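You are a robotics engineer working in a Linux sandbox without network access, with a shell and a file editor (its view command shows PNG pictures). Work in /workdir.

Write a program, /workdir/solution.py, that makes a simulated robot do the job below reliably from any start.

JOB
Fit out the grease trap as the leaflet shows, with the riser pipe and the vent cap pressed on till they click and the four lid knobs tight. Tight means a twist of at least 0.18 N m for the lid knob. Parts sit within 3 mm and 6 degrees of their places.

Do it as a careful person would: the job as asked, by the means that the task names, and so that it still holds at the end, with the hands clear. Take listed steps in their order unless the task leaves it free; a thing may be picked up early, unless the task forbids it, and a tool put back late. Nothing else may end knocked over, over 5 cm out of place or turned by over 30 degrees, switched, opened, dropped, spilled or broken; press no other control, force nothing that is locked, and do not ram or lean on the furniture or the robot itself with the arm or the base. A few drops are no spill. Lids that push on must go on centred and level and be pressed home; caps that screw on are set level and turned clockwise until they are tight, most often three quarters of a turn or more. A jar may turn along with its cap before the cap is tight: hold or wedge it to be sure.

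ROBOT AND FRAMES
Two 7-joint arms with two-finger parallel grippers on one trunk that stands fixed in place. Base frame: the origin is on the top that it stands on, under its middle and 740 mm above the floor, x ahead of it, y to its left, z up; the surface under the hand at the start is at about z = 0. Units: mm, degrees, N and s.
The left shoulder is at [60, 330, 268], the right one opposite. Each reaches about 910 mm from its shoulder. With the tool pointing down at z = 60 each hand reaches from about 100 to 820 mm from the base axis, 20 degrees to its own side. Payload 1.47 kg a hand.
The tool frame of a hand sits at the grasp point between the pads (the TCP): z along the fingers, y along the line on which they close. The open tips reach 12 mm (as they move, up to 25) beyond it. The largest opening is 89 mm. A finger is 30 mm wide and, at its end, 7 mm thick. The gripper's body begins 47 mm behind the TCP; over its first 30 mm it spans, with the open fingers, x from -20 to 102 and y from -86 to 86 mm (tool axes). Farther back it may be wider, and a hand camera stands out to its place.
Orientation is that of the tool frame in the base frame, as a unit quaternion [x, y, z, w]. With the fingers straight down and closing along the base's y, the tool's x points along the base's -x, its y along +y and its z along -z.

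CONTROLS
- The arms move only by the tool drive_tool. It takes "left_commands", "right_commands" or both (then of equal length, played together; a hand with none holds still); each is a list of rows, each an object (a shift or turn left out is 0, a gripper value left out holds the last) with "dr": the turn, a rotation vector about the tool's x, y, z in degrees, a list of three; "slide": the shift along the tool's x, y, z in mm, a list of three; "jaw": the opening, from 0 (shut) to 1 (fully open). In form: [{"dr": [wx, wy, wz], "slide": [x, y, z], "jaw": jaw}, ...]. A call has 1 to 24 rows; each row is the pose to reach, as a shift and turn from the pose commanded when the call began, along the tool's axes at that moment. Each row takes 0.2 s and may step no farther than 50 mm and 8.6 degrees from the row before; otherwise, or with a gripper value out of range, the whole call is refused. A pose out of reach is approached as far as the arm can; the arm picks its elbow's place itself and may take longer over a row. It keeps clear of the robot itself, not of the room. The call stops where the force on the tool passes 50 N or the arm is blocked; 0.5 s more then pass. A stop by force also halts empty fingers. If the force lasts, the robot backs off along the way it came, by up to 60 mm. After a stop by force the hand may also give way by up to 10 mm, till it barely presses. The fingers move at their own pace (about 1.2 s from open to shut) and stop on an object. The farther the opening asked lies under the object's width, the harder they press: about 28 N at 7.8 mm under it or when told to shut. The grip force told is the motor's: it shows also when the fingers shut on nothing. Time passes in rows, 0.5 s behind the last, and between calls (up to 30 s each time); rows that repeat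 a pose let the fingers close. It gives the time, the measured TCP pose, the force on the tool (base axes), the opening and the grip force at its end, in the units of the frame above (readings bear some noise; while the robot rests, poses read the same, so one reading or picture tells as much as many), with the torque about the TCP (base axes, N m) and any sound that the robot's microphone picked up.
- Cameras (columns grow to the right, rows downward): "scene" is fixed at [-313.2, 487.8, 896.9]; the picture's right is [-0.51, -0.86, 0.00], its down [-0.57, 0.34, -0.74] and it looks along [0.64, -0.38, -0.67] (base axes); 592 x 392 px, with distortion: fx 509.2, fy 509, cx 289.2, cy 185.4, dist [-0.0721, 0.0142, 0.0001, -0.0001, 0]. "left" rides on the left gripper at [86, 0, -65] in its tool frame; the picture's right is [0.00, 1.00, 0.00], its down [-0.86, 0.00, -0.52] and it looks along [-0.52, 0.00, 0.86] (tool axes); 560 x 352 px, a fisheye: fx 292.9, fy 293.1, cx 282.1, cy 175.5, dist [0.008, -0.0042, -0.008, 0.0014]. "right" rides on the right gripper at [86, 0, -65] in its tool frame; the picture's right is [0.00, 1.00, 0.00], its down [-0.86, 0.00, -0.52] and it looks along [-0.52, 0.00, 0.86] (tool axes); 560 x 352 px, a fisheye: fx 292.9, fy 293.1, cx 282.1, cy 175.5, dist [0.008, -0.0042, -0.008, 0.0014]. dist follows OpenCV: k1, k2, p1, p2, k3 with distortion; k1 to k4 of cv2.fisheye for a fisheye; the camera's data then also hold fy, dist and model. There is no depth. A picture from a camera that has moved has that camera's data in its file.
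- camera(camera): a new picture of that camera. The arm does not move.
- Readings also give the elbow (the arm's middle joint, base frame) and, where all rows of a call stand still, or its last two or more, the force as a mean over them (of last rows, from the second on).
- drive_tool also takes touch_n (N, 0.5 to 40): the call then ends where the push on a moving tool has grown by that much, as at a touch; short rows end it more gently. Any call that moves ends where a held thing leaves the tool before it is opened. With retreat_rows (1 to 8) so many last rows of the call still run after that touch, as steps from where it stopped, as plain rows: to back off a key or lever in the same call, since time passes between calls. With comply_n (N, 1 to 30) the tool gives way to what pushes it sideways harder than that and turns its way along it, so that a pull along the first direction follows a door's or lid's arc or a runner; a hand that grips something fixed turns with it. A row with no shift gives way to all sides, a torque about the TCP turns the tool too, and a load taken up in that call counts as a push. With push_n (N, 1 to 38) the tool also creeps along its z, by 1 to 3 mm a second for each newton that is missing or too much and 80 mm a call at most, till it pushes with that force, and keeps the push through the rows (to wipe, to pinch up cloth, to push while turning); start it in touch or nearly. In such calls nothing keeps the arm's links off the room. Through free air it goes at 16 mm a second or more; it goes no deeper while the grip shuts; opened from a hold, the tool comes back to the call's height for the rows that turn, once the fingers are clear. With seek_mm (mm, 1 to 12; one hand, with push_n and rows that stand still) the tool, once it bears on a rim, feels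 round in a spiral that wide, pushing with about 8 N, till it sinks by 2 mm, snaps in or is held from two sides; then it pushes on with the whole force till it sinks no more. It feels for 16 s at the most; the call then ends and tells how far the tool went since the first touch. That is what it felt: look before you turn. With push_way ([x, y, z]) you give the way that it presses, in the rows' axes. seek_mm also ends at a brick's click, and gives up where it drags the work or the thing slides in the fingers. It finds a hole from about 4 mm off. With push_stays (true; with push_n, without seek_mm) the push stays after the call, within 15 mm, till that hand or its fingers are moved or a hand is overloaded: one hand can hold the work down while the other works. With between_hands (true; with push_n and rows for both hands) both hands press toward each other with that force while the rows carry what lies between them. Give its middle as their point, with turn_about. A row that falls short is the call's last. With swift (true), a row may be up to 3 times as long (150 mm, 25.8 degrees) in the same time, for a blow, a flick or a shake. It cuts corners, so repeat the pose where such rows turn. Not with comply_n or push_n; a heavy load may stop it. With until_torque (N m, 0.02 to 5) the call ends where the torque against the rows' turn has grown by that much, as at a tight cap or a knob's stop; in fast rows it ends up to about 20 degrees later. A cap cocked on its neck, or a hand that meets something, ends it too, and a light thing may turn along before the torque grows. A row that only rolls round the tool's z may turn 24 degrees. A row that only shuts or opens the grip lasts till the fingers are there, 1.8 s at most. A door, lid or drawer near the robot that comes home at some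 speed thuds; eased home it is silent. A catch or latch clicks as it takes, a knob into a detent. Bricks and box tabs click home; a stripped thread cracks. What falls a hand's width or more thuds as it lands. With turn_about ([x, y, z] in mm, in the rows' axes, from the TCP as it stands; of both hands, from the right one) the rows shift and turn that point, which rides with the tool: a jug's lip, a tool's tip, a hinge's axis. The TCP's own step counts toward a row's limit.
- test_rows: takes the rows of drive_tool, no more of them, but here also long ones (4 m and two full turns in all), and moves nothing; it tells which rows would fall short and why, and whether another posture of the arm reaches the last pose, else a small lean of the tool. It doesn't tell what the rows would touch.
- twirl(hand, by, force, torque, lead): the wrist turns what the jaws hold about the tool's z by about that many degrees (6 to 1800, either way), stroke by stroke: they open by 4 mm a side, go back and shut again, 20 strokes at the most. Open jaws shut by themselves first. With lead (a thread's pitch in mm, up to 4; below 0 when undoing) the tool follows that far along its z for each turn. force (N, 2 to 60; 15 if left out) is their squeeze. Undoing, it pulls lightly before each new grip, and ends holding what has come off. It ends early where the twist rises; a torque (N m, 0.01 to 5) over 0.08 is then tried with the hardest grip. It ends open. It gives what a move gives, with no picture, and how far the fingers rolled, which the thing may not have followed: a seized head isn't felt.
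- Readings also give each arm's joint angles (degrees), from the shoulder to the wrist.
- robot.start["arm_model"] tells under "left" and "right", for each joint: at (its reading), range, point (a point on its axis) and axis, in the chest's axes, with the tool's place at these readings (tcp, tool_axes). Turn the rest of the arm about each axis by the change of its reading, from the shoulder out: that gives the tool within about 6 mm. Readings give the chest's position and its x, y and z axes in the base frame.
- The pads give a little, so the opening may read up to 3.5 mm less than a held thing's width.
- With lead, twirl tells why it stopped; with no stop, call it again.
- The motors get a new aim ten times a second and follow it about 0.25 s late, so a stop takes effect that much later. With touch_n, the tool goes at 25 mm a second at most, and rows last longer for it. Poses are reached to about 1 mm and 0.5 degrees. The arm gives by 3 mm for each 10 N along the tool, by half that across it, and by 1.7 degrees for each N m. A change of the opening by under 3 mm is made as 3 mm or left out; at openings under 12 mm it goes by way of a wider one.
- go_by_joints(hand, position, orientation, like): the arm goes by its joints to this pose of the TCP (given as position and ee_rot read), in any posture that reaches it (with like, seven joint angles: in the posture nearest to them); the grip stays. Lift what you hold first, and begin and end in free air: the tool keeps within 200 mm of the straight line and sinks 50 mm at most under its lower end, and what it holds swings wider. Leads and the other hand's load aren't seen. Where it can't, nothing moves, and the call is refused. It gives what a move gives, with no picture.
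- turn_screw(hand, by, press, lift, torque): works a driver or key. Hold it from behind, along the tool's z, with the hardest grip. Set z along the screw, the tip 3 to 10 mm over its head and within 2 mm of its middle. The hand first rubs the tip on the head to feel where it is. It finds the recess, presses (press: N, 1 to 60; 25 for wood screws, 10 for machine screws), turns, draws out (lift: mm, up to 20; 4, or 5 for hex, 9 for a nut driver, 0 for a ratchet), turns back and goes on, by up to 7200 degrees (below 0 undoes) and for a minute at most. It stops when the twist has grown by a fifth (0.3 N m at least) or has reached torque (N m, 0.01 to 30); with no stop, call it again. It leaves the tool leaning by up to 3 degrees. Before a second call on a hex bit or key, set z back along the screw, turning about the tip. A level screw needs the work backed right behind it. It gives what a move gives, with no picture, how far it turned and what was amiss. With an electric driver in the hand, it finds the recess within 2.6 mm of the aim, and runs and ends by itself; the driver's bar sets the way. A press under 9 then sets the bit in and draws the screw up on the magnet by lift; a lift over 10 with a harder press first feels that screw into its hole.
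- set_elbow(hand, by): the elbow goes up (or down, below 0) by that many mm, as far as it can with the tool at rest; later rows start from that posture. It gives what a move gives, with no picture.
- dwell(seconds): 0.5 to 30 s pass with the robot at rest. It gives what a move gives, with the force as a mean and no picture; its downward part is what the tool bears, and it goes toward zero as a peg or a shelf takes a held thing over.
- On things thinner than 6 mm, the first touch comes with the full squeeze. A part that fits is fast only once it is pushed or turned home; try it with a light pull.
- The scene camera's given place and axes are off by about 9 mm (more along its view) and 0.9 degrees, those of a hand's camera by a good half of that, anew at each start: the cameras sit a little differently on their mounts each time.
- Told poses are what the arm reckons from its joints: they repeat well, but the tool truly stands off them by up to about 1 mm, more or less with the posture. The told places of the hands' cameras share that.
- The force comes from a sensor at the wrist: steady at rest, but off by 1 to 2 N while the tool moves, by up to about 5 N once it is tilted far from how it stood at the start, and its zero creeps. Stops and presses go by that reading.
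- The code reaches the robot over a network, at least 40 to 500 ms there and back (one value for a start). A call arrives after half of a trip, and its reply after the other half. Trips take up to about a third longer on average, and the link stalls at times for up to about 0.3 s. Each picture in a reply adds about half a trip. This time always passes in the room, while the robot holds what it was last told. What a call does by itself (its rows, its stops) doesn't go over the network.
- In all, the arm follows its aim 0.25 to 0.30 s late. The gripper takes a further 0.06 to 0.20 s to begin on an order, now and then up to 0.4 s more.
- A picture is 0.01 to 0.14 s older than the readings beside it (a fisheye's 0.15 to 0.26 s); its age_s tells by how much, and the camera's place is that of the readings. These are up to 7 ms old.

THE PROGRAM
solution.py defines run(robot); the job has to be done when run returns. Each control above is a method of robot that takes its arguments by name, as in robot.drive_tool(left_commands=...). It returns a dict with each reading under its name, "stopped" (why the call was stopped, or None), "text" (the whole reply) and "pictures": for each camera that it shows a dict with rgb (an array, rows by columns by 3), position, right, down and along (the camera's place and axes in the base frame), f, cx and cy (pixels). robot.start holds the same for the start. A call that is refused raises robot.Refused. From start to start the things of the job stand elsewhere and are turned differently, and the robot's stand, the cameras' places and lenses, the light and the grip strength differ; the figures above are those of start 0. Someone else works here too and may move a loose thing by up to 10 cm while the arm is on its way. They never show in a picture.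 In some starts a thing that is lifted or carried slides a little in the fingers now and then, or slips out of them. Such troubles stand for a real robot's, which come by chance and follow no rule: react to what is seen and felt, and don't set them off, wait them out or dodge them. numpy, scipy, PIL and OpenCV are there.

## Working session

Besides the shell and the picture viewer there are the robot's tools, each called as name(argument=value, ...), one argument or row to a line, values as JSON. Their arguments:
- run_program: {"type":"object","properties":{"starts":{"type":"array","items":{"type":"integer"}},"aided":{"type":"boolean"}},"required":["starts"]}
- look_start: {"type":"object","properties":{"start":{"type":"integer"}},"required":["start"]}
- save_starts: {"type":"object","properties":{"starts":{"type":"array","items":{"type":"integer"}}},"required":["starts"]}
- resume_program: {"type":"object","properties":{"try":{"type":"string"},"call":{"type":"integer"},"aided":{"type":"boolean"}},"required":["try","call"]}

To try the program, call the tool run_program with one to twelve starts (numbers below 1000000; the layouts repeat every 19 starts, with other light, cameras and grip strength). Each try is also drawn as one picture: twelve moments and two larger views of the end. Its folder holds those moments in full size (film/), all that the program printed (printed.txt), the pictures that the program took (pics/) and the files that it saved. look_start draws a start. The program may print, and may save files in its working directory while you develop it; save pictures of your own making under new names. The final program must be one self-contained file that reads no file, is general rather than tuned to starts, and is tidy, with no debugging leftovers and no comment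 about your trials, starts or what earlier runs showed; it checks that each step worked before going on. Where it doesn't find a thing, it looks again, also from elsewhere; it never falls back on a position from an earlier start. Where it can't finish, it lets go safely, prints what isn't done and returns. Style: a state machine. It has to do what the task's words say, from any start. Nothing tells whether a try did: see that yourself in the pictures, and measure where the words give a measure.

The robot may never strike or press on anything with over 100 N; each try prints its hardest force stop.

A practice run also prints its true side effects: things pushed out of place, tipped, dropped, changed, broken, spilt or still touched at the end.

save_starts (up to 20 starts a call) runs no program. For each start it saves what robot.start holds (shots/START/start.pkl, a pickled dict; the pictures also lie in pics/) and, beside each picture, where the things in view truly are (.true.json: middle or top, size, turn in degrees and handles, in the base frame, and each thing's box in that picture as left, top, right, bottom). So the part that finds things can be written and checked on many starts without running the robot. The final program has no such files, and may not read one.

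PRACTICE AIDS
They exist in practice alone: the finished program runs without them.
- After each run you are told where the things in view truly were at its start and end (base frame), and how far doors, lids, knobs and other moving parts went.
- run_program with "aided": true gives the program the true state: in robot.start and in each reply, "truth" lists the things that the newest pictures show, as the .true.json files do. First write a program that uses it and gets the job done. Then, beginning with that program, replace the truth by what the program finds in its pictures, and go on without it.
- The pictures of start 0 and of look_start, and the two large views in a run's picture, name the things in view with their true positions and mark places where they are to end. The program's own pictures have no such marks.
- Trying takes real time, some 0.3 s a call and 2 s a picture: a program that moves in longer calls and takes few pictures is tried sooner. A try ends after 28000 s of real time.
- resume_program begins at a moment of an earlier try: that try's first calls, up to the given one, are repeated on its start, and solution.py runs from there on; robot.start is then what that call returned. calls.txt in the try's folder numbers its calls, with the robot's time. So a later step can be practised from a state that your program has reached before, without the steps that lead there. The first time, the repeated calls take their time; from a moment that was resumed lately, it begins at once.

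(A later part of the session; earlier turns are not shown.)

run_program(
  starts=[228,229,230,231,232,233,234,235,236,237,238,239],
  aided=false,
)

```text
start 228: the program ran to its end; ended at 1510 s after 520 calls; force stops 0; side effects: none; picture: runs/053_start228/film.png
truly, at the start (base frame, mm): grease trap tank middle [335.0, -60.0, 67.0], turned -90.0 degrees; inlet baffle middle [397.0, 345.0, 59.0], turned -78.0 degrees; outlet baffle middle [407.0, 296.0, 57.0], turned -78.0 degrees; strainer basket middle [431.0, 209.0, 59.0], turned -78.0 degrees; trap lid middle [319.0, -395.0, 38.0], turned -132.0 degrees; riser pipe middle [317.0, 165.0, 34.0], turned -78.0 degrees; lid knob middle [512.0, 418.0, 10.0], turned 38.0 degrees; lid knob middle [237.0, 443.0, 10.0], turned -21.0 degrees; lid knob middle [199.0, 313.0, 18.0], turned -61.0 degrees; lid knob middle [467.0, 80.0, 10.0], turned 60.0 degrees; vent cap middle [305.0, 221.0, 18.0], turned 53.0 degrees; leaflet middle [603.0, -60.0, 133.0], turned -90.0 degrees; trap parts board middle [356.0, 250.0, 17.0], turned -78.0 degrees
truly, at the end (base frame, mm): grease trap tank middle [335.0, -60.0, 67.0], turned -90.0 degrees; trap lid middle [333.0, -60.0, 138.0], turned -90.0 degrees; lid knob middle [420.0, -160.0, 131.0], turned -8.0 degrees; lid knob middle [250.0, 40.0, 131.0], turned 135.0 degrees; vent cap middle [333.0, -150.0, 134.0], turned 23.0 degrees
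truly, parts that move: tile snapper lever turns from 0 (shut) to 55 (open) degrees: -0 at the start, -0 to -0 on the way, -0 at the end; green trial tile slides from 0 (shut) to 4 (open) mm: 0 at the start, 0 to 0 on the way, 0 at the end; snapper scoring carriage slides from 0 (shut) to 270 (open) mm: 0 at the start, 0 to 0 on the way, 0 at the end
The grease trap is fitted out.

start 229: the program ran to its end; ended at 1695 s after 567 calls; force stops 0; side effects: none; picture: runs/053_start229/film.png
truly, at the start (base frame, mm): grease trap tank middle [335.0, 240.0, 67.0], turned -90.0 degrees; inlet baffle middle [397.0, 645.0, 59.0], turned -78.0 degrees; outlet baffle middle [407.0, 596.0, 57.0], turned -78.0 degrees; strainer basket middle [431.0, 509.0, 59.0], turned -78.0 degrees; trap lid middle [286.0, -107.0, 38.0], turned -24.0 degrees; riser pipe middle [257.0, 762.0, 19.0], turned 91.0 degrees; lid knob middle [36.0, 551.0, 10.0], turned 61.0 degrees; lid knob middle [154.0, 724.0, 10.0], turned 64.0 degrees; lid knob middle [274.0, 499.0, 18.0], turned -71.0 degrees; lid knob middle [287.0, 701.0, 10.0], turned -167.0 degrees; vent cap middle [281.0, 570.0, 18.0], turned -93.0 degrees; trap lid board middle [344.0, -72.0, 9.0], turned -85.0 degrees
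truly, at the end (base frame, mm): grease trap tank middle [335.0, 240.0, 67.0], turned -90.0 degrees; trap lid middle [335.0, 239.0, 138.0], turned -90.0 degrees; lid knob middle [420.0, 140.0, 131.0], turned -132.0 degrees; lid knob middle [420.0, 340.0, 131.0], turned -87.0 degrees; lid knob middle [250.0, 140.0, 131.0], turned -103.0 degrees; lid knob middle [250.0, 340.0, 131.0], turned -127.0 degrees; vent cap middle [334.0, 149.0, 134.0], turned 175.0 degrees
truly, parts that move: cream trial tile slides from 0 (shut) to 4 (open) mm: 0 at the start, 0 to 0 on the way, 0 at the end; green trial tile slides from 0 (shut) to 4 (open) mm: 0 at the start, 0 to 0 on the way, 0 at the end
Setback in PICK: the knob is no longer where it was
The grease trap is fitted out.

start 230: the program ran to its end; ended at 1722 s after 586 calls; force stops 0; side effects: none; picture: runs/053_start230/film.png
truly, at the start (base frame, mm): grease trap tank middle [285.0, -210.0, 67.0], turned -90.0 degrees; inlet baffle middle [347.0, 195.0, 59.0], turned -78.0 degrees; outlet baffle middle [357.0, 146.0, 57.0], turned -78.0 degrees; strainer basket middle [380.0, 59.0, 59.0], turned -78.0 degrees; trap lid middle [262.0, -589.0, 38.0], turned -3.0 degrees; riser pipe middle [137.0, -68.0, 19.0], turned -81.0 degrees; lid knob middle [298.0, 23.0, 18.0], turned -172.0 degrees; lid knob middle [174.0, 112.0, 18.0], turned 48.0 degrees; lid knob middle [166.0, 270.0, 10.0], turned 96.0 degrees; lid knob middle [45.0, 228.0, 10.0], turned -79.0 degrees; vent cap middle [271.0, 81.0, 18.0], turned 56.0 degrees; trap parts board middle [305.0, 100.0, 17.0], turned -78.0 degrees; leaflet middle [557.0, -232.0, 133.0], turned -89.0 degrees
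truly, at the end (base frame, mm): grease trap tank middle [284.0, -210.0, 67.0], turned -90.0 degrees; trap lid middle [284.0, -211.0, 138.0], turned -90.0 degrees; lid knob middle [200.0, -311.0, 131.0], turned 102.0 degrees; lid knob middle [199.0, -111.0, 131.0], turned -156.0 degrees; lid knob middle [370.0, -310.0, 131.0], turned -97.0 degrees; lid knob middle [369.0, -110.0, 131.0], turned -164.0 degrees; vent cap middle [285.0, -301.0, 134.0], turned 27.0 degrees; orange work t-shirt middle [262.0, -818.0, 44.0], its own corners (two of the hem, then the upper outer ends) [[270.0, -912.0, 3.0], [244.0, -808.0, 2.0], [391.0, -899.0, 12.0], [202.0, -887.0, 1.0]], the middle of its top edge [294.0, -708.0, 5.0], 12% lying open
truly, parts that move: tile snapper lever turns from 0 (shut) to 55 (open) degrees: -0 at the start, -0 to -0 on the way, -0 at the end; snapper scoring carriage slides from 0 (shut) to 270 (open) mm: -0 at the start, -0 to -0 on the way, -0 at the end
The grease trap is fitted out.

start 231: the program ran to its end; ended at 1687 s after 575 calls; force stops 0; side effects: none; picture: runs/053_start231/film.png
truly, at the start (base frame, mm): grease trap tank middle [335.0, -160.0, 67.0], turned -90.0 degrees; inlet baffle middle [396.0, 245.0, 59.0], turned -78.0 degrees; outlet baffle middle [407.0, 196.0, 57.0], turned -78.0 degrees; strainer basket middle [212.0, 300.0, 55.0], turned 61.0 degrees; trap lid middle [308.0, -507.0, 38.0], turned 87.0 degrees; riser pipe middle [478.0, 150.0, 27.0], turned -122.0 degrees; lid knob middle [322.0, 375.0, 10.0], turned 112.0 degrees; lid knob middle [233.0, 181.0, 18.0], turned 117.0 degrees; lid knob middle [457.0, 76.0, 18.0], turned 52.0 degrees; lid knob middle [338.0, 22.0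, 18.0], turned -6.0 degrees; vent cap middle [304.0, 102.0, 18.0], turned -31.0 degrees; trap parts board middle [355.0, 150.0, 17.0], turned -78.0 degrees; leaflet middle [607.0, -167.0, 133.0], turned -91.0 degrees; trap lid board middle [324.0, -494.0, 9.0], turned -87.0 degrees
truly, at the end (base frame, mm): grease trap tank middle [335.0, -160.0, 67.0], turned -90.0 degrees; trap lid middle [335.0, -160.0, 138.0], turned -90.0 degrees; lid knob middle [419.0, -60.0, 131.0], turned 85.0 degrees; lid knob middle [249.0, -60.0, 131.0], turned 98.0 degrees; lid knob middle [420.0, -260.0, 131.0], turned 28.0 degrees; lid knob middle [250.0, -260.0, 131.0], turned -44.0 degrees; vent cap middle [335.0, -250.0, 134.0], turned -62.0 degrees
truly, parts that move: snapper wheel stem slides from 0 (shut) to 4 (open) mm: -0 at the start, -0 to -0 on the way, -0 at the end; snapper scoring wheel turns from 0 (shut) to 360 (open) degrees: 0 at the start, 0 to 0 on the way, 0 at the end; tile snapper lever turns from 0 (shut) to 55 (open) degrees: -0 at the start, -0 to -0 on the way, -0 at the end; snapper scoring carriage slides from 0 (shut) to 270 (open) mm: 0 at the start, 0 to 0 on the way, 0 at the end
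The grease trap is fitted out.

start 232: the program ran to its end; ended at 792 s after 266 calls; force stops 0; side effects: none; picture: runs/053_start232/film.png
truly, at the start (base frame, mm): grease trap tank middle [285.0, -210.0, 67.0], turned -90.0 degrees; inlet baffle middle [347.0, 195.0, 59.0], turned -78.0 degrees; outlet baffle middle [357.0, 146.0, 57.0], turned -78.0 degrees; strainer basket middle [380.0, 59.0, 59.0], turned -78.0 degrees; trap lid middle [275.0, -533.0, 38.0], turned -132.0 degrees; riser pipe middle [418.0, -74.0, 19.0], turned -4.0 degrees; lid knob middle [210.0, -37.0, 18.0], turned -16.0 degrees; lid knob middle [75.0, 228.0, 10.0], turned 94.0 degrees; lid knob middle [233.0, 279.0, 10.0], turned -134.0 degrees; lid knob middle [36.0, -116.0, 10.0], turned -44.0 degrees; vent cap middle [242.0, 93.0, 18.0], turned -84.0 degrees; leaflet middle [560.0, -213.0, 133.0], turned -90.0 degrees; trap parts board middle [305.0, 100.0, 17.0], turned -78.0 degrees; trap lid board middle [304.0, -512.0, 9.0], turned -82.0 degrees
truly, at the end (base frame, mm): grease trap tank middle [285.0, -210.0, 67.0], turned -90.0 degrees; inlet baffle middle [347.0, 195.0, 59.0], turned -78.0 degrees; outlet baffle middle [357.0, 146.0, 57.0], turned -78.0 degrees; strainer basket middle [568.0, 241.0, 51.0], turned 180.0 degrees; trap lid middle [275.0, -533.0, 38.0], turned -132.0 degrees; riser pipe middle [395.0, -125.0, 19.0], turned -5.0 degrees; lid knob middle [210.0, -37.0, 18.0], turned -16.0 degrees; lid knob middle [75.0, 228.0, 10.0], turned 94.0 degrees; lid knob middle [233.0, 279.0, 10.0], turned -134.0 degrees; lid knob middle [36.0, -116.0, 10.0], turned -44.0 degrees; vent cap middle [242.0, 93.0, 18.0], turned -84.0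 degrees; orange work t-shirt middle [262.0, -818.0, 44.0], its own corners (two of the hem, then the upper outer ends) [[270.0, -912.0, 3.0], [244.0, -808.0, 2.0], [391.0, -899.0, 12.0], [202.0, -887.0, 1.0]], the middle of its top edge [294.0, -708.0, 5.0], 12% lying open
Setback in PICK: the riser is no longer where it was
Setback in PLAN: no hand can take the riser as it lies
Setback in PLAN: no hand can take the riser as it lies
Setback in PLAN: no hand can take the riser as it lies
Setback in PLAN: no hand can take the riser as it lies
Setback in PLAN: no hand can take the riser as it lies
Setback in PLAN: no hand can take the riser as it lies
Setback in PLAN: no hand can take the riser as it lies
Setback in PLAN: no hand can take the riser as it lies
Setback in DRAG: the left hand was stopped on its way down: stopped in row 5 (left hand): the force on the tool changed by as much as was asked; the commanded pose now lies on the row's line, as far along as the tool got
Setback in PLAN: no hand can take the riser as it lies
Not done: riser, inlet baffle, outlet baffle, basket, lid, knob, knob, knob, knob, cap

start 233: the program ran to its end; ended at 1622 s after 569 calls; force stops 0; side effects: none; picture: runs/053_start233/film.png
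truly, at the start (base frame, mm): grease trap tank middle [285.0, -210.0, 67.0], turned -90.0 degrees; inlet baffle middle [346.0, 195.0, 59.0], turned -78.0 degrees; outlet baffle middle [357.0, 146.0, 57.0], turned -78.0 degrees; strainer basket middle [380.0, 59.0, 59.0], turned -78.0 degrees; trap lid middle [219.0, -584.0, 37.0], turned 1.0 degrees; riser pipe middle [114.0, 180.0, 23.0], turned 55.0 degrees; lid knob middle [179.0, 60.0, 18.0], turned 82.0 degrees; lid knob middle [214.0, 205.0, 18.0], turned 18.0 degrees; lid knob middle [18.0, -96.0, 10.0], turned 42.0 degrees; lid knob middle [182.0, 300.0, 10.0], turned 166.0 degrees; vent cap middle [247.0, 97.0, 18.0], turned -78.0 degrees; leaflet middle [553.0, -210.0, 133.0], turned -90.0 degrees; trap parts board middle [305.0, 100.0, 17.0], turned -78.0 degrees; trap lid board middle [286.0, -540.0, 9.0], turned -82.0 degrees
truly, at the end (base frame, mm): grease trap tank middle [285.0, -210.0, 67.0], turned -90.0 degrees; trap lid middle [285.0, -210.0, 138.0], turned -90.0 degrees; lid knob middle [200.0, -310.0, 131.0], turned -67.0 degrees; lid knob middle [200.0, -110.0, 131.0], turned -130.0 degrees; lid knob middle [370.0, -110.0, 131.0], turned -155.0 degrees; lid knob middle [370.0, -310.0, 131.0], turned -29.0 degrees; vent cap middle [286.0, -300.0, 134.0], turned -167.0 degrees; orange work t-shirt middle [262.0, -818.0, 44.0], its own corners (two of the hem, then the upper outer ends) [[270.0, -912.0, 3.0], [244.0, -808.0, 2.0], [391.0, -899.0, 12.0], [203.0, -887.0, 1.0]], the middle of its top edge [294.0, -708.0, 5.0], 12% lying open
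truly, parts that move: tile snapper lever turns from 0 (shut) to 55 (open) degrees: -0 at the start, -0 to -0 on the way, -0 at the end
A view was left out: there is no clear way for the left hand
The grease trap is fitted out.

start 234: the program ran to its end; ended at 1582 s after 563 calls; force stops 0; side effects: none; picture: runs/053_start234/film.png
truly, at the start (base frame, mm): grease trap tank middle [335.0, 340.0, 67.0], turned -90.0 degrees; inlet baffle middle [397.0, 745.0, 59.0], turned -78.0 degrees; outlet baffle middle [407.0, 696.0, 57.0], turned -78.0 degrees; strainer basket middle [449.0, 632.0, 59.0], turned 105.0 degrees; trap lid middle [249.0, 19.0, 37.0], turned -27.0 degrees; riser pipe middle [167.0, 481.0, 19.0], turned 121.0 degrees; lid knob middle [266.0, 833.0, 10.0], turned -148.0 degrees; lid knob middle [351.0, 522.0, 18.0], turned 177.0 degrees; lid knob middle [63.0, 670.0, 10.0], turned 64.0 degrees; lid knob middle [218.0, 703.0, 18.0], turned -85.0 degrees; vent cap middle [330.0, 636.0, 18.0], turned 26.0 degrees; trap lid board middle [320.0, 45.0, 9.0], turned -85.0 degrees; orange work t-shirt middle [312.0, -268.0, 44.0], its own corners (two of the hem, then the upper outer ends) [[320.0, -362.0, 3.0], [294.0, -258.0, 2.0], [441.0, -349.0, 12.0], [253.0, -337.0, 1.0]], the middle of its top edge [344.0, -158.0, 5.0], 12% lying open; leaflet middle [620.0, 331.0, 133.0], turned -91.0 degrees
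truly, at the end (base frame, mm): grease trap tank middle [335.0, 340.0, 67.0], turned -90.0 degrees; trap lid middle [334.0, 340.0, 138.0], turned -90.0 degrees; lid knob middle [420.0, 440.0, 131.0], turned 162.0 degrees; lid knob middle [250.0, 240.0, 131.0], turned -38.0 degrees; lid knob middle [420.0, 240.0, 131.0], turned -61.0 degrees; lid knob middle [250.0, 440.0, 131.0], turned -105.0 degrees; vent cap middle [334.0, 250.0, 134.0], turned -53.0 degrees
truly, parts that move: tile snapper lever turns from 0 (shut) to 55 (open) degrees: -0 at the start, -0 to -0 on the way, -0 at the end; cream trial tile slides from 0 (shut) to 4 (open) mm: 0 at the start, 0 to 0 on the way, 0 at the end; green trial tile slides from 0 (shut) to 4 (open) mm: 0 at the start, 0 to 0 on the way, 0 at the end
Setback in PICK: the knob is no longer where it was
The grease trap is fitted out.

start 235: the program ran to its end; ended at 1670 s after 621 calls; force stops 0; side effects: none; picture: runs/053_start235/film.png
truly, at the start (base frame, mm): grease trap tank middle [335.0, -210.0, 67.0], turned -90.0 degrees; inlet baffle middle [397.0, 195.0, 59.0], turned -78.0 degrees; outlet baffle middle [407.0, 146.0, 57.0], turned -78.0 degrees; strainer basket middle [439.0, 44.0, 59.0], turned 24.0 degrees; trap lid middle [276.0, -511.0, 38.0], turned 8.0 degrees; riser pipe middle [523.0, 45.0, 26.0], turned 63.0 degrees; lid knob middle [30.0, 117.0, 10.0], turned -137.0 degrees; lid knob middle [172.0, -35.0, 10.0], turned -74.0 degrees; lid knob middle [363.0, 259.0, 10.0], turned -87.0 degrees; lid knob middle [117.0, 250.0, 10.0], turned 162.0 degrees; vent cap middle [297.0, 97.0, 18.0], turned -78.0 degrees; trap parts board middle [355.0, 100.0, 17.0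], turned -78.0 degrees; leaflet middle [610.0, -214.0, 133.0], turned -91.0 degrees
truly, at the end (base frame, mm): grease trap tank middle [335.0, -210.0, 67.0], turned -90.0 degrees; trap lid middle [334.0, -211.0, 138.0], turned -90.0 degrees; lid knob middle [420.0, -310.0, 131.0], turned 151.0 degrees; lid knob middle [420.0, -110.0, 131.0], turned -82.0 degrees; lid knob middle [250.0, -310.0, 131.0], turned -168.0 degrees; lid knob middle [250.0, -110.0, 131.0], turned 6.0 degrees; vent cap middle [333.0, -301.0, 134.0], turned 144.0 degrees
truly, parts that move: snapper scoring carriage slides from 0 (shut) to 270 (open) mm: 0 at the start, 0 to 0 on the way, 0 at the end
Setback in PICK: the basket slipped out of the fingers
The grease trap is fitted out.

start 236: the program ran to its end; ended at 1825 s after 591 calls; force stops 0; side effects: none; picture: runs/053_start236/film.png
truly, at the start (base frame, mm): grease trap tank middle [335.0, -160.0, 67.0], turned -90.0 degrees; inlet baffle middle [396.0, 245.0, 59.0], turned -78.0 degrees; outlet baffle middle [407.0, 196.0, 57.0], turned -78.0 degrees; strainer basket middle [460.0, 113.0, 59.0], turned -175.0 degrees; trap lid middle [328.0, -492.0, 38.0], turned 4.0 degrees; riser pipe middle [327.0, 38.0, 27.0], turned -46.0 degrees; lid knob middle [434.0, 366.0, 10.0], turned 58.0 degrees; lid knob middle [16.0, 128.0, 10.0], turned -112.0 degrees; lid knob middle [259.0, 218.0, 18.0], turned 103.0 degrees; lid knob middle [339.0, 318.0, 10.0], turned -110.0 degrees; vent cap middle [332.0, 116.0, 18.0], turned 7.0 degrees; trap parts board middle [355.0, 150.0, 17.0], turned -78.0 degrees; leaflet middle [612.0, -161.0, 133.0], turned -88.0 degrees
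truly, at the end (base frame, mm): grease trap tank middle [334.0, -160.0, 67.0], turned -90.0 degrees; trap lid middle [335.0, -161.0, 138.0], turned -90.0 degrees; lid knob middle [419.0, -60.0, 131.0], turned 27.0 degrees; lid knob middle [420.0, -260.0, 131.0], turned -156.0 degrees; lid knob middle [249.0, -61.0, 131.0], turned 2.0 degrees; lid knob middle [250.0, -261.0, 131.0], turned 166.0 degrees; vent cap middle [336.0, -251.0, 134.0], turned 39.0 degrees
truly, parts that move: tile snapper lever turns from 0 (shut) to 55 (open) degrees: -0 at the start, -0 to -0 on the way, -0 at the end; snapper scoring wheel turns from 0 (shut) to 360 (open) degrees: -0 at the start, -0 to -0 on the way, -0 at the end; snapper wheel stem slides from 0 (shut) to 4 (open) mm: -0 at the start, -0 to -0 on the way, -0 at the end; green trial tile slides from 0 (shut) to 4 (open) mm: 0 at the start, 0 to 0 on the way, 0 at the end
Setback in PICK: the riser is no longer where it was
The grease trap is fitted out.

start 237: the program ran to its end; ended at 1548 s after 544 calls; force stops 0; side effects: none; picture: runs/053_start237/film.png
truly, at the start (base frame, mm): grease trap tank middle [335.0, -160.0, 67.0], turned -90.0 degrees; inlet baffle middle [396.0, 245.0, 59.0], turned -78.0 degrees; outlet baffle middle [407.0, 196.0, 57.0], turned -78.0 degrees; strainer basket middle [430.0, 109.0, 59.0], turned -78.0 degrees; trap lid middle [306.0, -492.0, 38.0], turned 14.0 degrees; riser pipe middle [277.0, 347.0, 19.0], turned 121.0 degrees; lid knob middle [347.0, 66.0, 18.0], turned 55.0 degrees; lid knob middle [154.0, 238.0, 10.0], turned 100.0 degrees; lid knob middle [562.0, 232.0, 10.0], turned -53.0 degrees; lid knob middle [178.0, 30.0, 10.0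], turned -1.0 degrees; vent cap middle [297.0, 147.0, 18.0], turned -78.0 degrees; trap parts board middle [355.0, 150.0, 17.0], turned -78.0 degrees; leaflet middle [606.0, -183.0, 133.0], turned -90.0 degrees
truly, at the end (base frame, mm): grease trap tank middle [335.0, -160.0, 67.0], turned -90.0 degrees; trap lid middle [335.0, -159.0, 138.0], turned -90.0 degrees; lid knob middle [250.0, -260.0, 131.0], turned 7.0 degrees; lid knob middle [420.0, -260.0, 131.0], turned -73.0 degrees; lid knob middle [420.0, -60.0, 131.0], turned -78.0 degrees; lid knob middle [250.0, -60.0, 131.0], turned 25.0 degrees; vent cap middle [335.0, -249.0, 134.0], turned -109.0 degrees
truly, parts that move: tile snapper lever turns from 0 (shut) to 55 (open) degrees: -0 at the start, -0 to -0 on the way, -0 at the end; snapper wheel stem slides from 0 (shut) to 4 (open) mm: -0 at the start, -0 to -0 on the way, -0 at the end; snapper scoring carriage slides from 0 (shut) to 270 (open) mm: 0 at the start, 0 to 0 on the way, 0 at the end
The grease trap is fitted out.

start 238: the program ran to its end; ended at 1743 s after 607 calls; force stops 0; side effects: none; picture: runs/053_start238/film.png
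truly, at the start (base frame, mm): grease trap tank middle [335.0, -60.0, 67.0], turned -90.0 degrees; inlet baffle middle [397.0, 345.0, 59.0], turned -78.0 degrees; outlet baffle middle [407.0, 296.0, 57.0], turned -78.0 degrees; strainer basket middle [431.0, 209.0, 59.0], turned -78.0 degrees; trap lid middle [399.0, -404.0, 38.0], turned -1.0 degrees; riser pipe middle [278.0, 149.0, 27.0], turned 1.0 degrees; lid knob middle [160.0, 355.0, 13.0], turned -134.0 degrees; lid knob middle [368.0, 459.0, 10.0], turned -179.0 degrees; lid knob middle [161.0, 102.0, 10.0], turned -102.0 degrees; lid knob middle [470.0, 153.0, 18.0], turned -64.0 degrees; vent cap middle [335.0, 230.0, 18.0], turned -88.0 degrees; trap parts board middle [356.0, 250.0, 17.0], turned -78.0 degrees; leaflet middle [603.0, -60.0, 133.0], turned -90.0 degrees
truly, at the end (base frame, mm): grease trap tank middle [335.0, -60.0, 67.0], turned -90.0 degrees; trap lid middle [336.0, -60.0, 138.0], turned -90.0 degrees; lid knob middle [420.0, -160.0, 131.0], turned -145.0 degrees; lid knob middle [250.0, -160.0, 131.0], turned 26.0 degrees; lid knob middle [420.0, 40.0, 131.0], turned -92.0 degrees; lid knob middle [250.0, 40.0, 131.0], turned -21.0 degrees; vent cap middle [336.0, -150.0, 134.0], turned -118.0 degrees
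truly, parts that move: tile snapper lever turns from 0 (shut) to 55 (open) degrees: -0 at the start, -0 to -0 on the way, -0 at the end; snapper wheel stem slides from 0 (shut) to 4 (open) mm: -0 at the start, -0 to -0 on the way, -0 at the end; snapper scoring wheel turns from 0 (shut) to 360 (open) degrees: 0 at the start, 0 to 0 on the way, 0 at the end; snapper scoring carriage slides from 0 (shut) to 270 (open) mm: -0 at the start, -0 to -0 on the way, -0 at the end
The grease trap is fitted out.

start 239: the program ran to its end; ended at 1554 s after 550 calls; force stops 0; side effects: none; picture: runs/053_start239/film.png
truly, at the start (base frame, mm): grease trap tank middle [335.0, -210.0, 67.0], turned -90.0 degrees; inlet baffle middle [397.0, 195.0, 59.0], turned -78.0 degrees; outlet baffle middle [407.0, 146.0, 57.0], turned -78.0 degrees; strainer basket middle [430.0, 59.0, 59.0], turned -78.0 degrees; trap lid middle [297.0, -555.0, 38.0], turned -172.0 degrees; riser pipe middle [96.0, -65.0, 19.0], turned 99.0 degrees; lid knob middle [463.0, -67.0, 10.0], turned -26.0 degrees; lid knob middle [497.0, 279.0, 10.0], turned -15.0 degrees; lid knob middle [187.0, 253.0, 10.0], turned -10.0 degrees; lid knob middle [105.0, 174.0, 10.0], turned -178.0 degrees; vent cap middle [305.0, 60.0, 18.0], turned -90.0 degrees; leaflet middle [603.0, -210.0, 133.0], turned -90.0 degrees; trap parts board middle [355.0, 100.0, 17.0], turned -78.0 degrees; trap lid board middle [310.0, -520.0, 9.0], turned -80.0 degrees
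truly, at the end (base frame, mm): grease trap tank middle [335.0, -210.0, 67.0], turned -90.0 degrees; trap lid middle [335.0, -211.0, 138.0], turned -90.0 degrees; lid knob middle [250.0, -310.0, 131.0], turned -39.0 degrees; lid knob middle [250.0, -110.0, 131.0], turned -160.0 degrees; lid knob middle [420.0, -310.0, 131.0], turned -176.0 degrees; lid knob middle [420.0, -110.0, 131.0], turned 126.0 degrees; vent cap middle [334.0, -301.0, 134.0], turned -164.0 degrees
The grease trap is fitted out.
```

View /workdir/runs/053_start232/film.png

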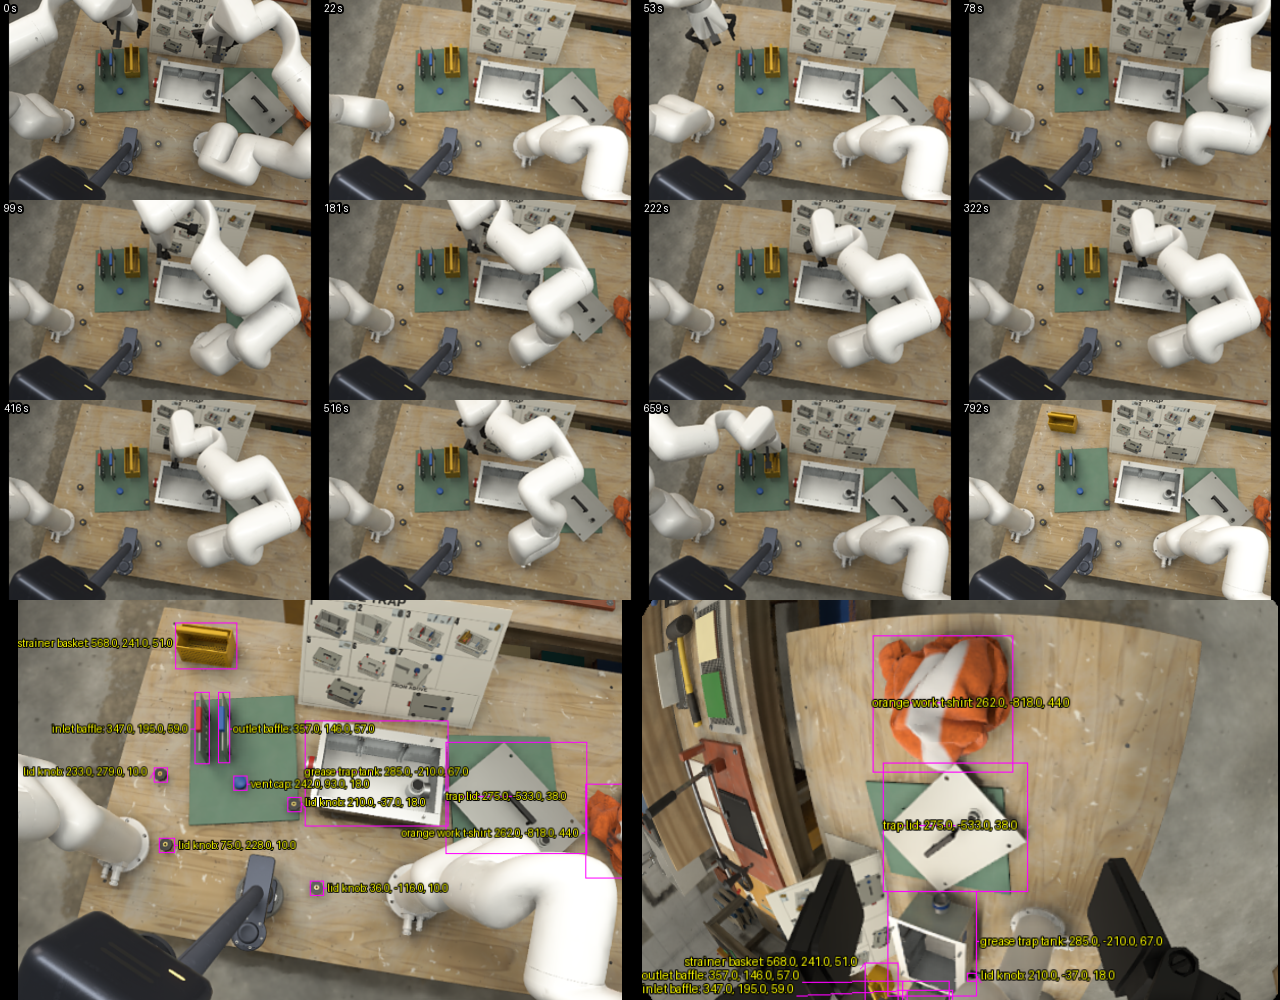

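View /workdir/runs/053_start228/film.png

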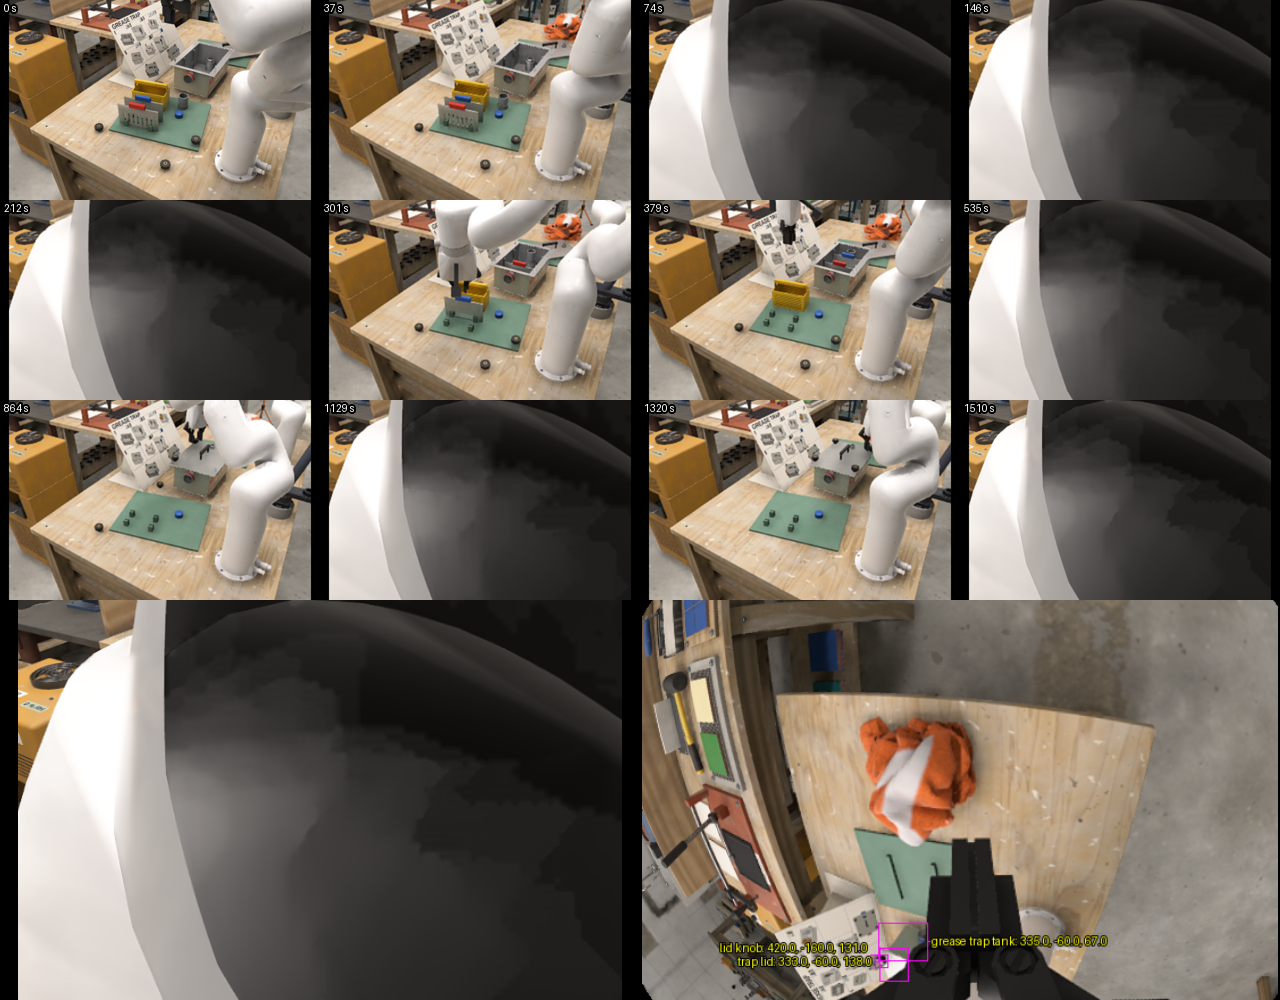

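```bash
cd /workdir && ls runs/053_start232 runs/053_start232/pics | head -100; wc -l runs/053_start232/calls.txt
```

```text
runs/053_start232:
calls.txt
film
film.png
pics
printed.txt
solution.py

runs/053_start232/pics:
000_left.json
000_left.png
000_right.json
000_right.png
000_scene.json
000_scene.png
006_left.json
006_left.png
010_left.json
010_left.png
014_left.json
014_left.png
018_left.json
018_left.png
022_left.json
022_left.png
026_left.json
026_left.png
030_left.json
030_left.png
034_left.json
034_left.png
042_right.json
042_right.png
046_right.json
046_right.png
050_right.json
050_right.png
053_right.json
053_right.png
058_right.json
058_right.png
062_right.json
062_right.png
066_right.json
066_right.png
070_right.json
070_right.png
074_right.json
074_right.png
079_right.json
079_right.png
086_right.json
086_right.png
091_right.json
091_right.png
095_right.json
095_right.png
098_right.json
098_right.png
102_right.json
102_right.png
105_right.json
105_right.png
109_right.json
109_right.png
112_right.json
112_right.png
115_right.json
115_right.png
119_right.json
119_right.png
122_right.json
122_right.png
126_right.json
126_right.png
129_right.json
129_right.png
132_right.json
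132_right.png
136_right.json
136_right.png
139_right.json
139_right.png
143_right.json
143_right.png
146_right.json
146_right.png
149_right.json
149_right.png
153_right.json
153_right.png
156_right.json
156_right.png
160_right.json
160_right.png
163_right.json
163_right.png
166_right.json
166_right.png
170_right.json
266 runs/053_start232/calls.txt
```

```bash
cd /workdir && sed -n 75,266p runs/053_start232/calls.txt | cut -c1-150 | awk 'NR%1==0' | tail -110; cat k2.py; cat t86.py; cat dv2.py
```

```text
157 470.8 s camera
158 487.3 s go_by_joints
159 488.8 s dwell
160 489.3 s camera
161 492.4 s go_by_joints
162 493.9 s dwell
163 494.4 s camera
164 496.6 s go_by_joints
165 498.1 s dwell
166 498.6 s camera
167 508.4 s go_by_joints
168 509.9 s dwell
169 510.4 s camera
170 514.7 s go_by_joints
171 516.2 s dwell
172 516.6 s camera
173 533.8 s go_by_joints
174 535.3 s dwell
175 535.8 s camera
176 538.9 s go_by_joints
177 540.4 s dwell
178 540.9 s camera
179 543.1 s go_by_joints
180 544.6 s dwell
181 545.1 s camera
182 555.1 s go_by_joints
183 556.6 s dwell
184 557.1 s camera
185 561.3 s go_by_joints
186 562.8 s dwell
187 563.3 s camera
188 580.7 s go_by_joints
189 582.2 s dwell
190 582.6 s camera
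191 585.8 s go_by_joints
192 587.3 s dwell
193 587.8 s camera
194 590.0 s go_by_joints
195 591.5 s dwell
196 592.0 s camera
197 601.9 s go_by_joints
198 603.4 s dwell
199 603.9 s camera
200 608.1 s go_by_joints
201 609.6 s dwell
202 610.1 s camera
203 624.6 s go_by_joints
204 626.1 s dwell
205 626.6 s camera
206 629.9 s go_by_joints
207 631.4 s dwell
208 631.9 s camera
209 637.3 s go_by_joints
210 639.8 s go_by_joints
211 642.5 s go_by_joints
212 645.5 s go_by_joints
213 648.5 s go_by_joints
214 650.6 s drive_tool
215 657.1 s drive_tool
216 658.6 s dwell
217 659.1 s camera
218 660.6 s drive_tool
219 663.3 s drive_tool
220 665.2 s drive_tool
221 667.4 s drive_tool
222 669.5 s drive_tool
223 675.1 s go_by_joints
224 676.6 s dwell
225 677.1 s camera
226 685.1 s drive_tool
227 689.1 s drive_tool
228 690.8 s drive_tool
229 692.5 s drive_tool
230 694.5 s drive_tool
231 697.2 s go_by_joints
232 699.5 s go_by_joints
233 700.9 s dwell
234 701.4 s camera
235 704.8 s go_by_joints
236 706.2 s dwell
237 706.7 s camera
238 718.4 s go_by_joints
239 720.3 s drive_tool
240 724.7 s drive_tool
241 726.4 s drive_tool
242 728.7 s go_by_joints
243 730.2 s dwell
244 730.7 s camera
245 735.6 s go_by_joints
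246 737.1 s dwell
247 737.5 s camera
248 742.8 s go_by_joints
249 745.5 s drive_tool
250 747.0 s dwell
251 747.4 s camera
252 751.2 s go_by_joints
253 752.7 s dwell
254 753.2 s camera
255 755.6 s go_by_joints
256 757.1 s dwell
257 757.6 s camera
258 768.0 s go_by_joints
259 769.5 s dwell
260 770.0 s camera
261 774.4 s go_by_joints
262 775.9 s dwell
263 776.4 s camera
264 786.0 s go_by_joints
265 788.8 s go_by_joints
266 791.6 s go_by_joints
from dv2 import *
import sys
def plan(d,call):
    V,cps,R,first=runviews('runs/'+d); job=jobat(first,cps,call); th=job.thing; t0=time.time()
    job.scene.racks=[p for r in job.scene.racks for p in moved(RACK,r.frame@shift(z=-12.5))] if len(job.scene.racks)==2 else job.scene.racks
    print(d,call,job.state,th.name,th.centre.round(),round(tilt(th.pose)),'in tank frame',apply(inv(job.scene.tank.pose),th.centre).round())
    p=job.planner.next_transfer(th)
    print('  ->',p and (p.hand.name,p.grip.lean,p.grip.width,round(p.cost,1),p.seat is not None),'%.0fs'%(time.time()-t0))
    if not p:
        n=job.planner.nudge(th); print('  nudge',n and (n[0].name,n[2].round(),round(180-tilt(n[1].tool))),'%.0fs'%(time.time()-t0))
    return job
if __name__=='__main__':
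    for a in sys.argv[1:]:
        d,c=a.split(':'); plan(d,int(c))
from dv2 import *
d=sys.argv[1]; call=int(sys.argv[2]); n=int(sys.argv[3])
V,cps,R,first=runviews('runs/'+d)
ks=[k for k in V if k<=call][-n:]
grid([lab(V[k],k) for k in ks],3)
from dv import *
import lib
def runviews(d):
    """views of a full run, keyed by call number, with the calibrated cameras and checkpoints"""
    L=readlog(d); first=pickle.load(open(d+'/first.pkl','rb')); cams={h:Camera(first['pictures'][h]) for h in HANDS}
    cps={k:pickle.loads(v) for k,v in pickle.load(open(d+'/cps.pkl','rb')).items()}
    for h,v in zip(HANDS,cps[max(cps)]['hands']): cams[h].mount,cams[h].gains=v['mount'],v['gains']
    V={}; i=int(open(d+'/base.txt').read()) if os.path.exists(d+'/base.txt') else 0; R={}
    for n,k,r in L:
        if n not in('start','note'): i+=1
        R[i]=(n,k,r)
        if 'left_position' in r: last=r
        if n=='camera' and k['camera'] in HANDS:
            h=k['camera']; v=View(cams[h],r['pictures'][h]['rgb'],tool_of(last,h),last[h+'_opening']); v.hand=h; v.truth=r.get('truth'); V[i]=v
    return V,cps,R,first
class Fake:
    Refused=ZeroDivisionError
    def __init__(s,start): s.start=start
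def jobat(first,cps,call):
    job=Job(Fake(first)); lib._restore(job,cps[max(k for k in cps if k<=call)]); return job
def lab(v,t,z=1):
    im=cv2.resize(v.rgb[...,::-1],None,fx=z,fy=z,interpolation=cv2.INTER_CUBIC); cv2.putText(im,str(t),(4,16),0,0.55,(0,255,255),2); return im
```

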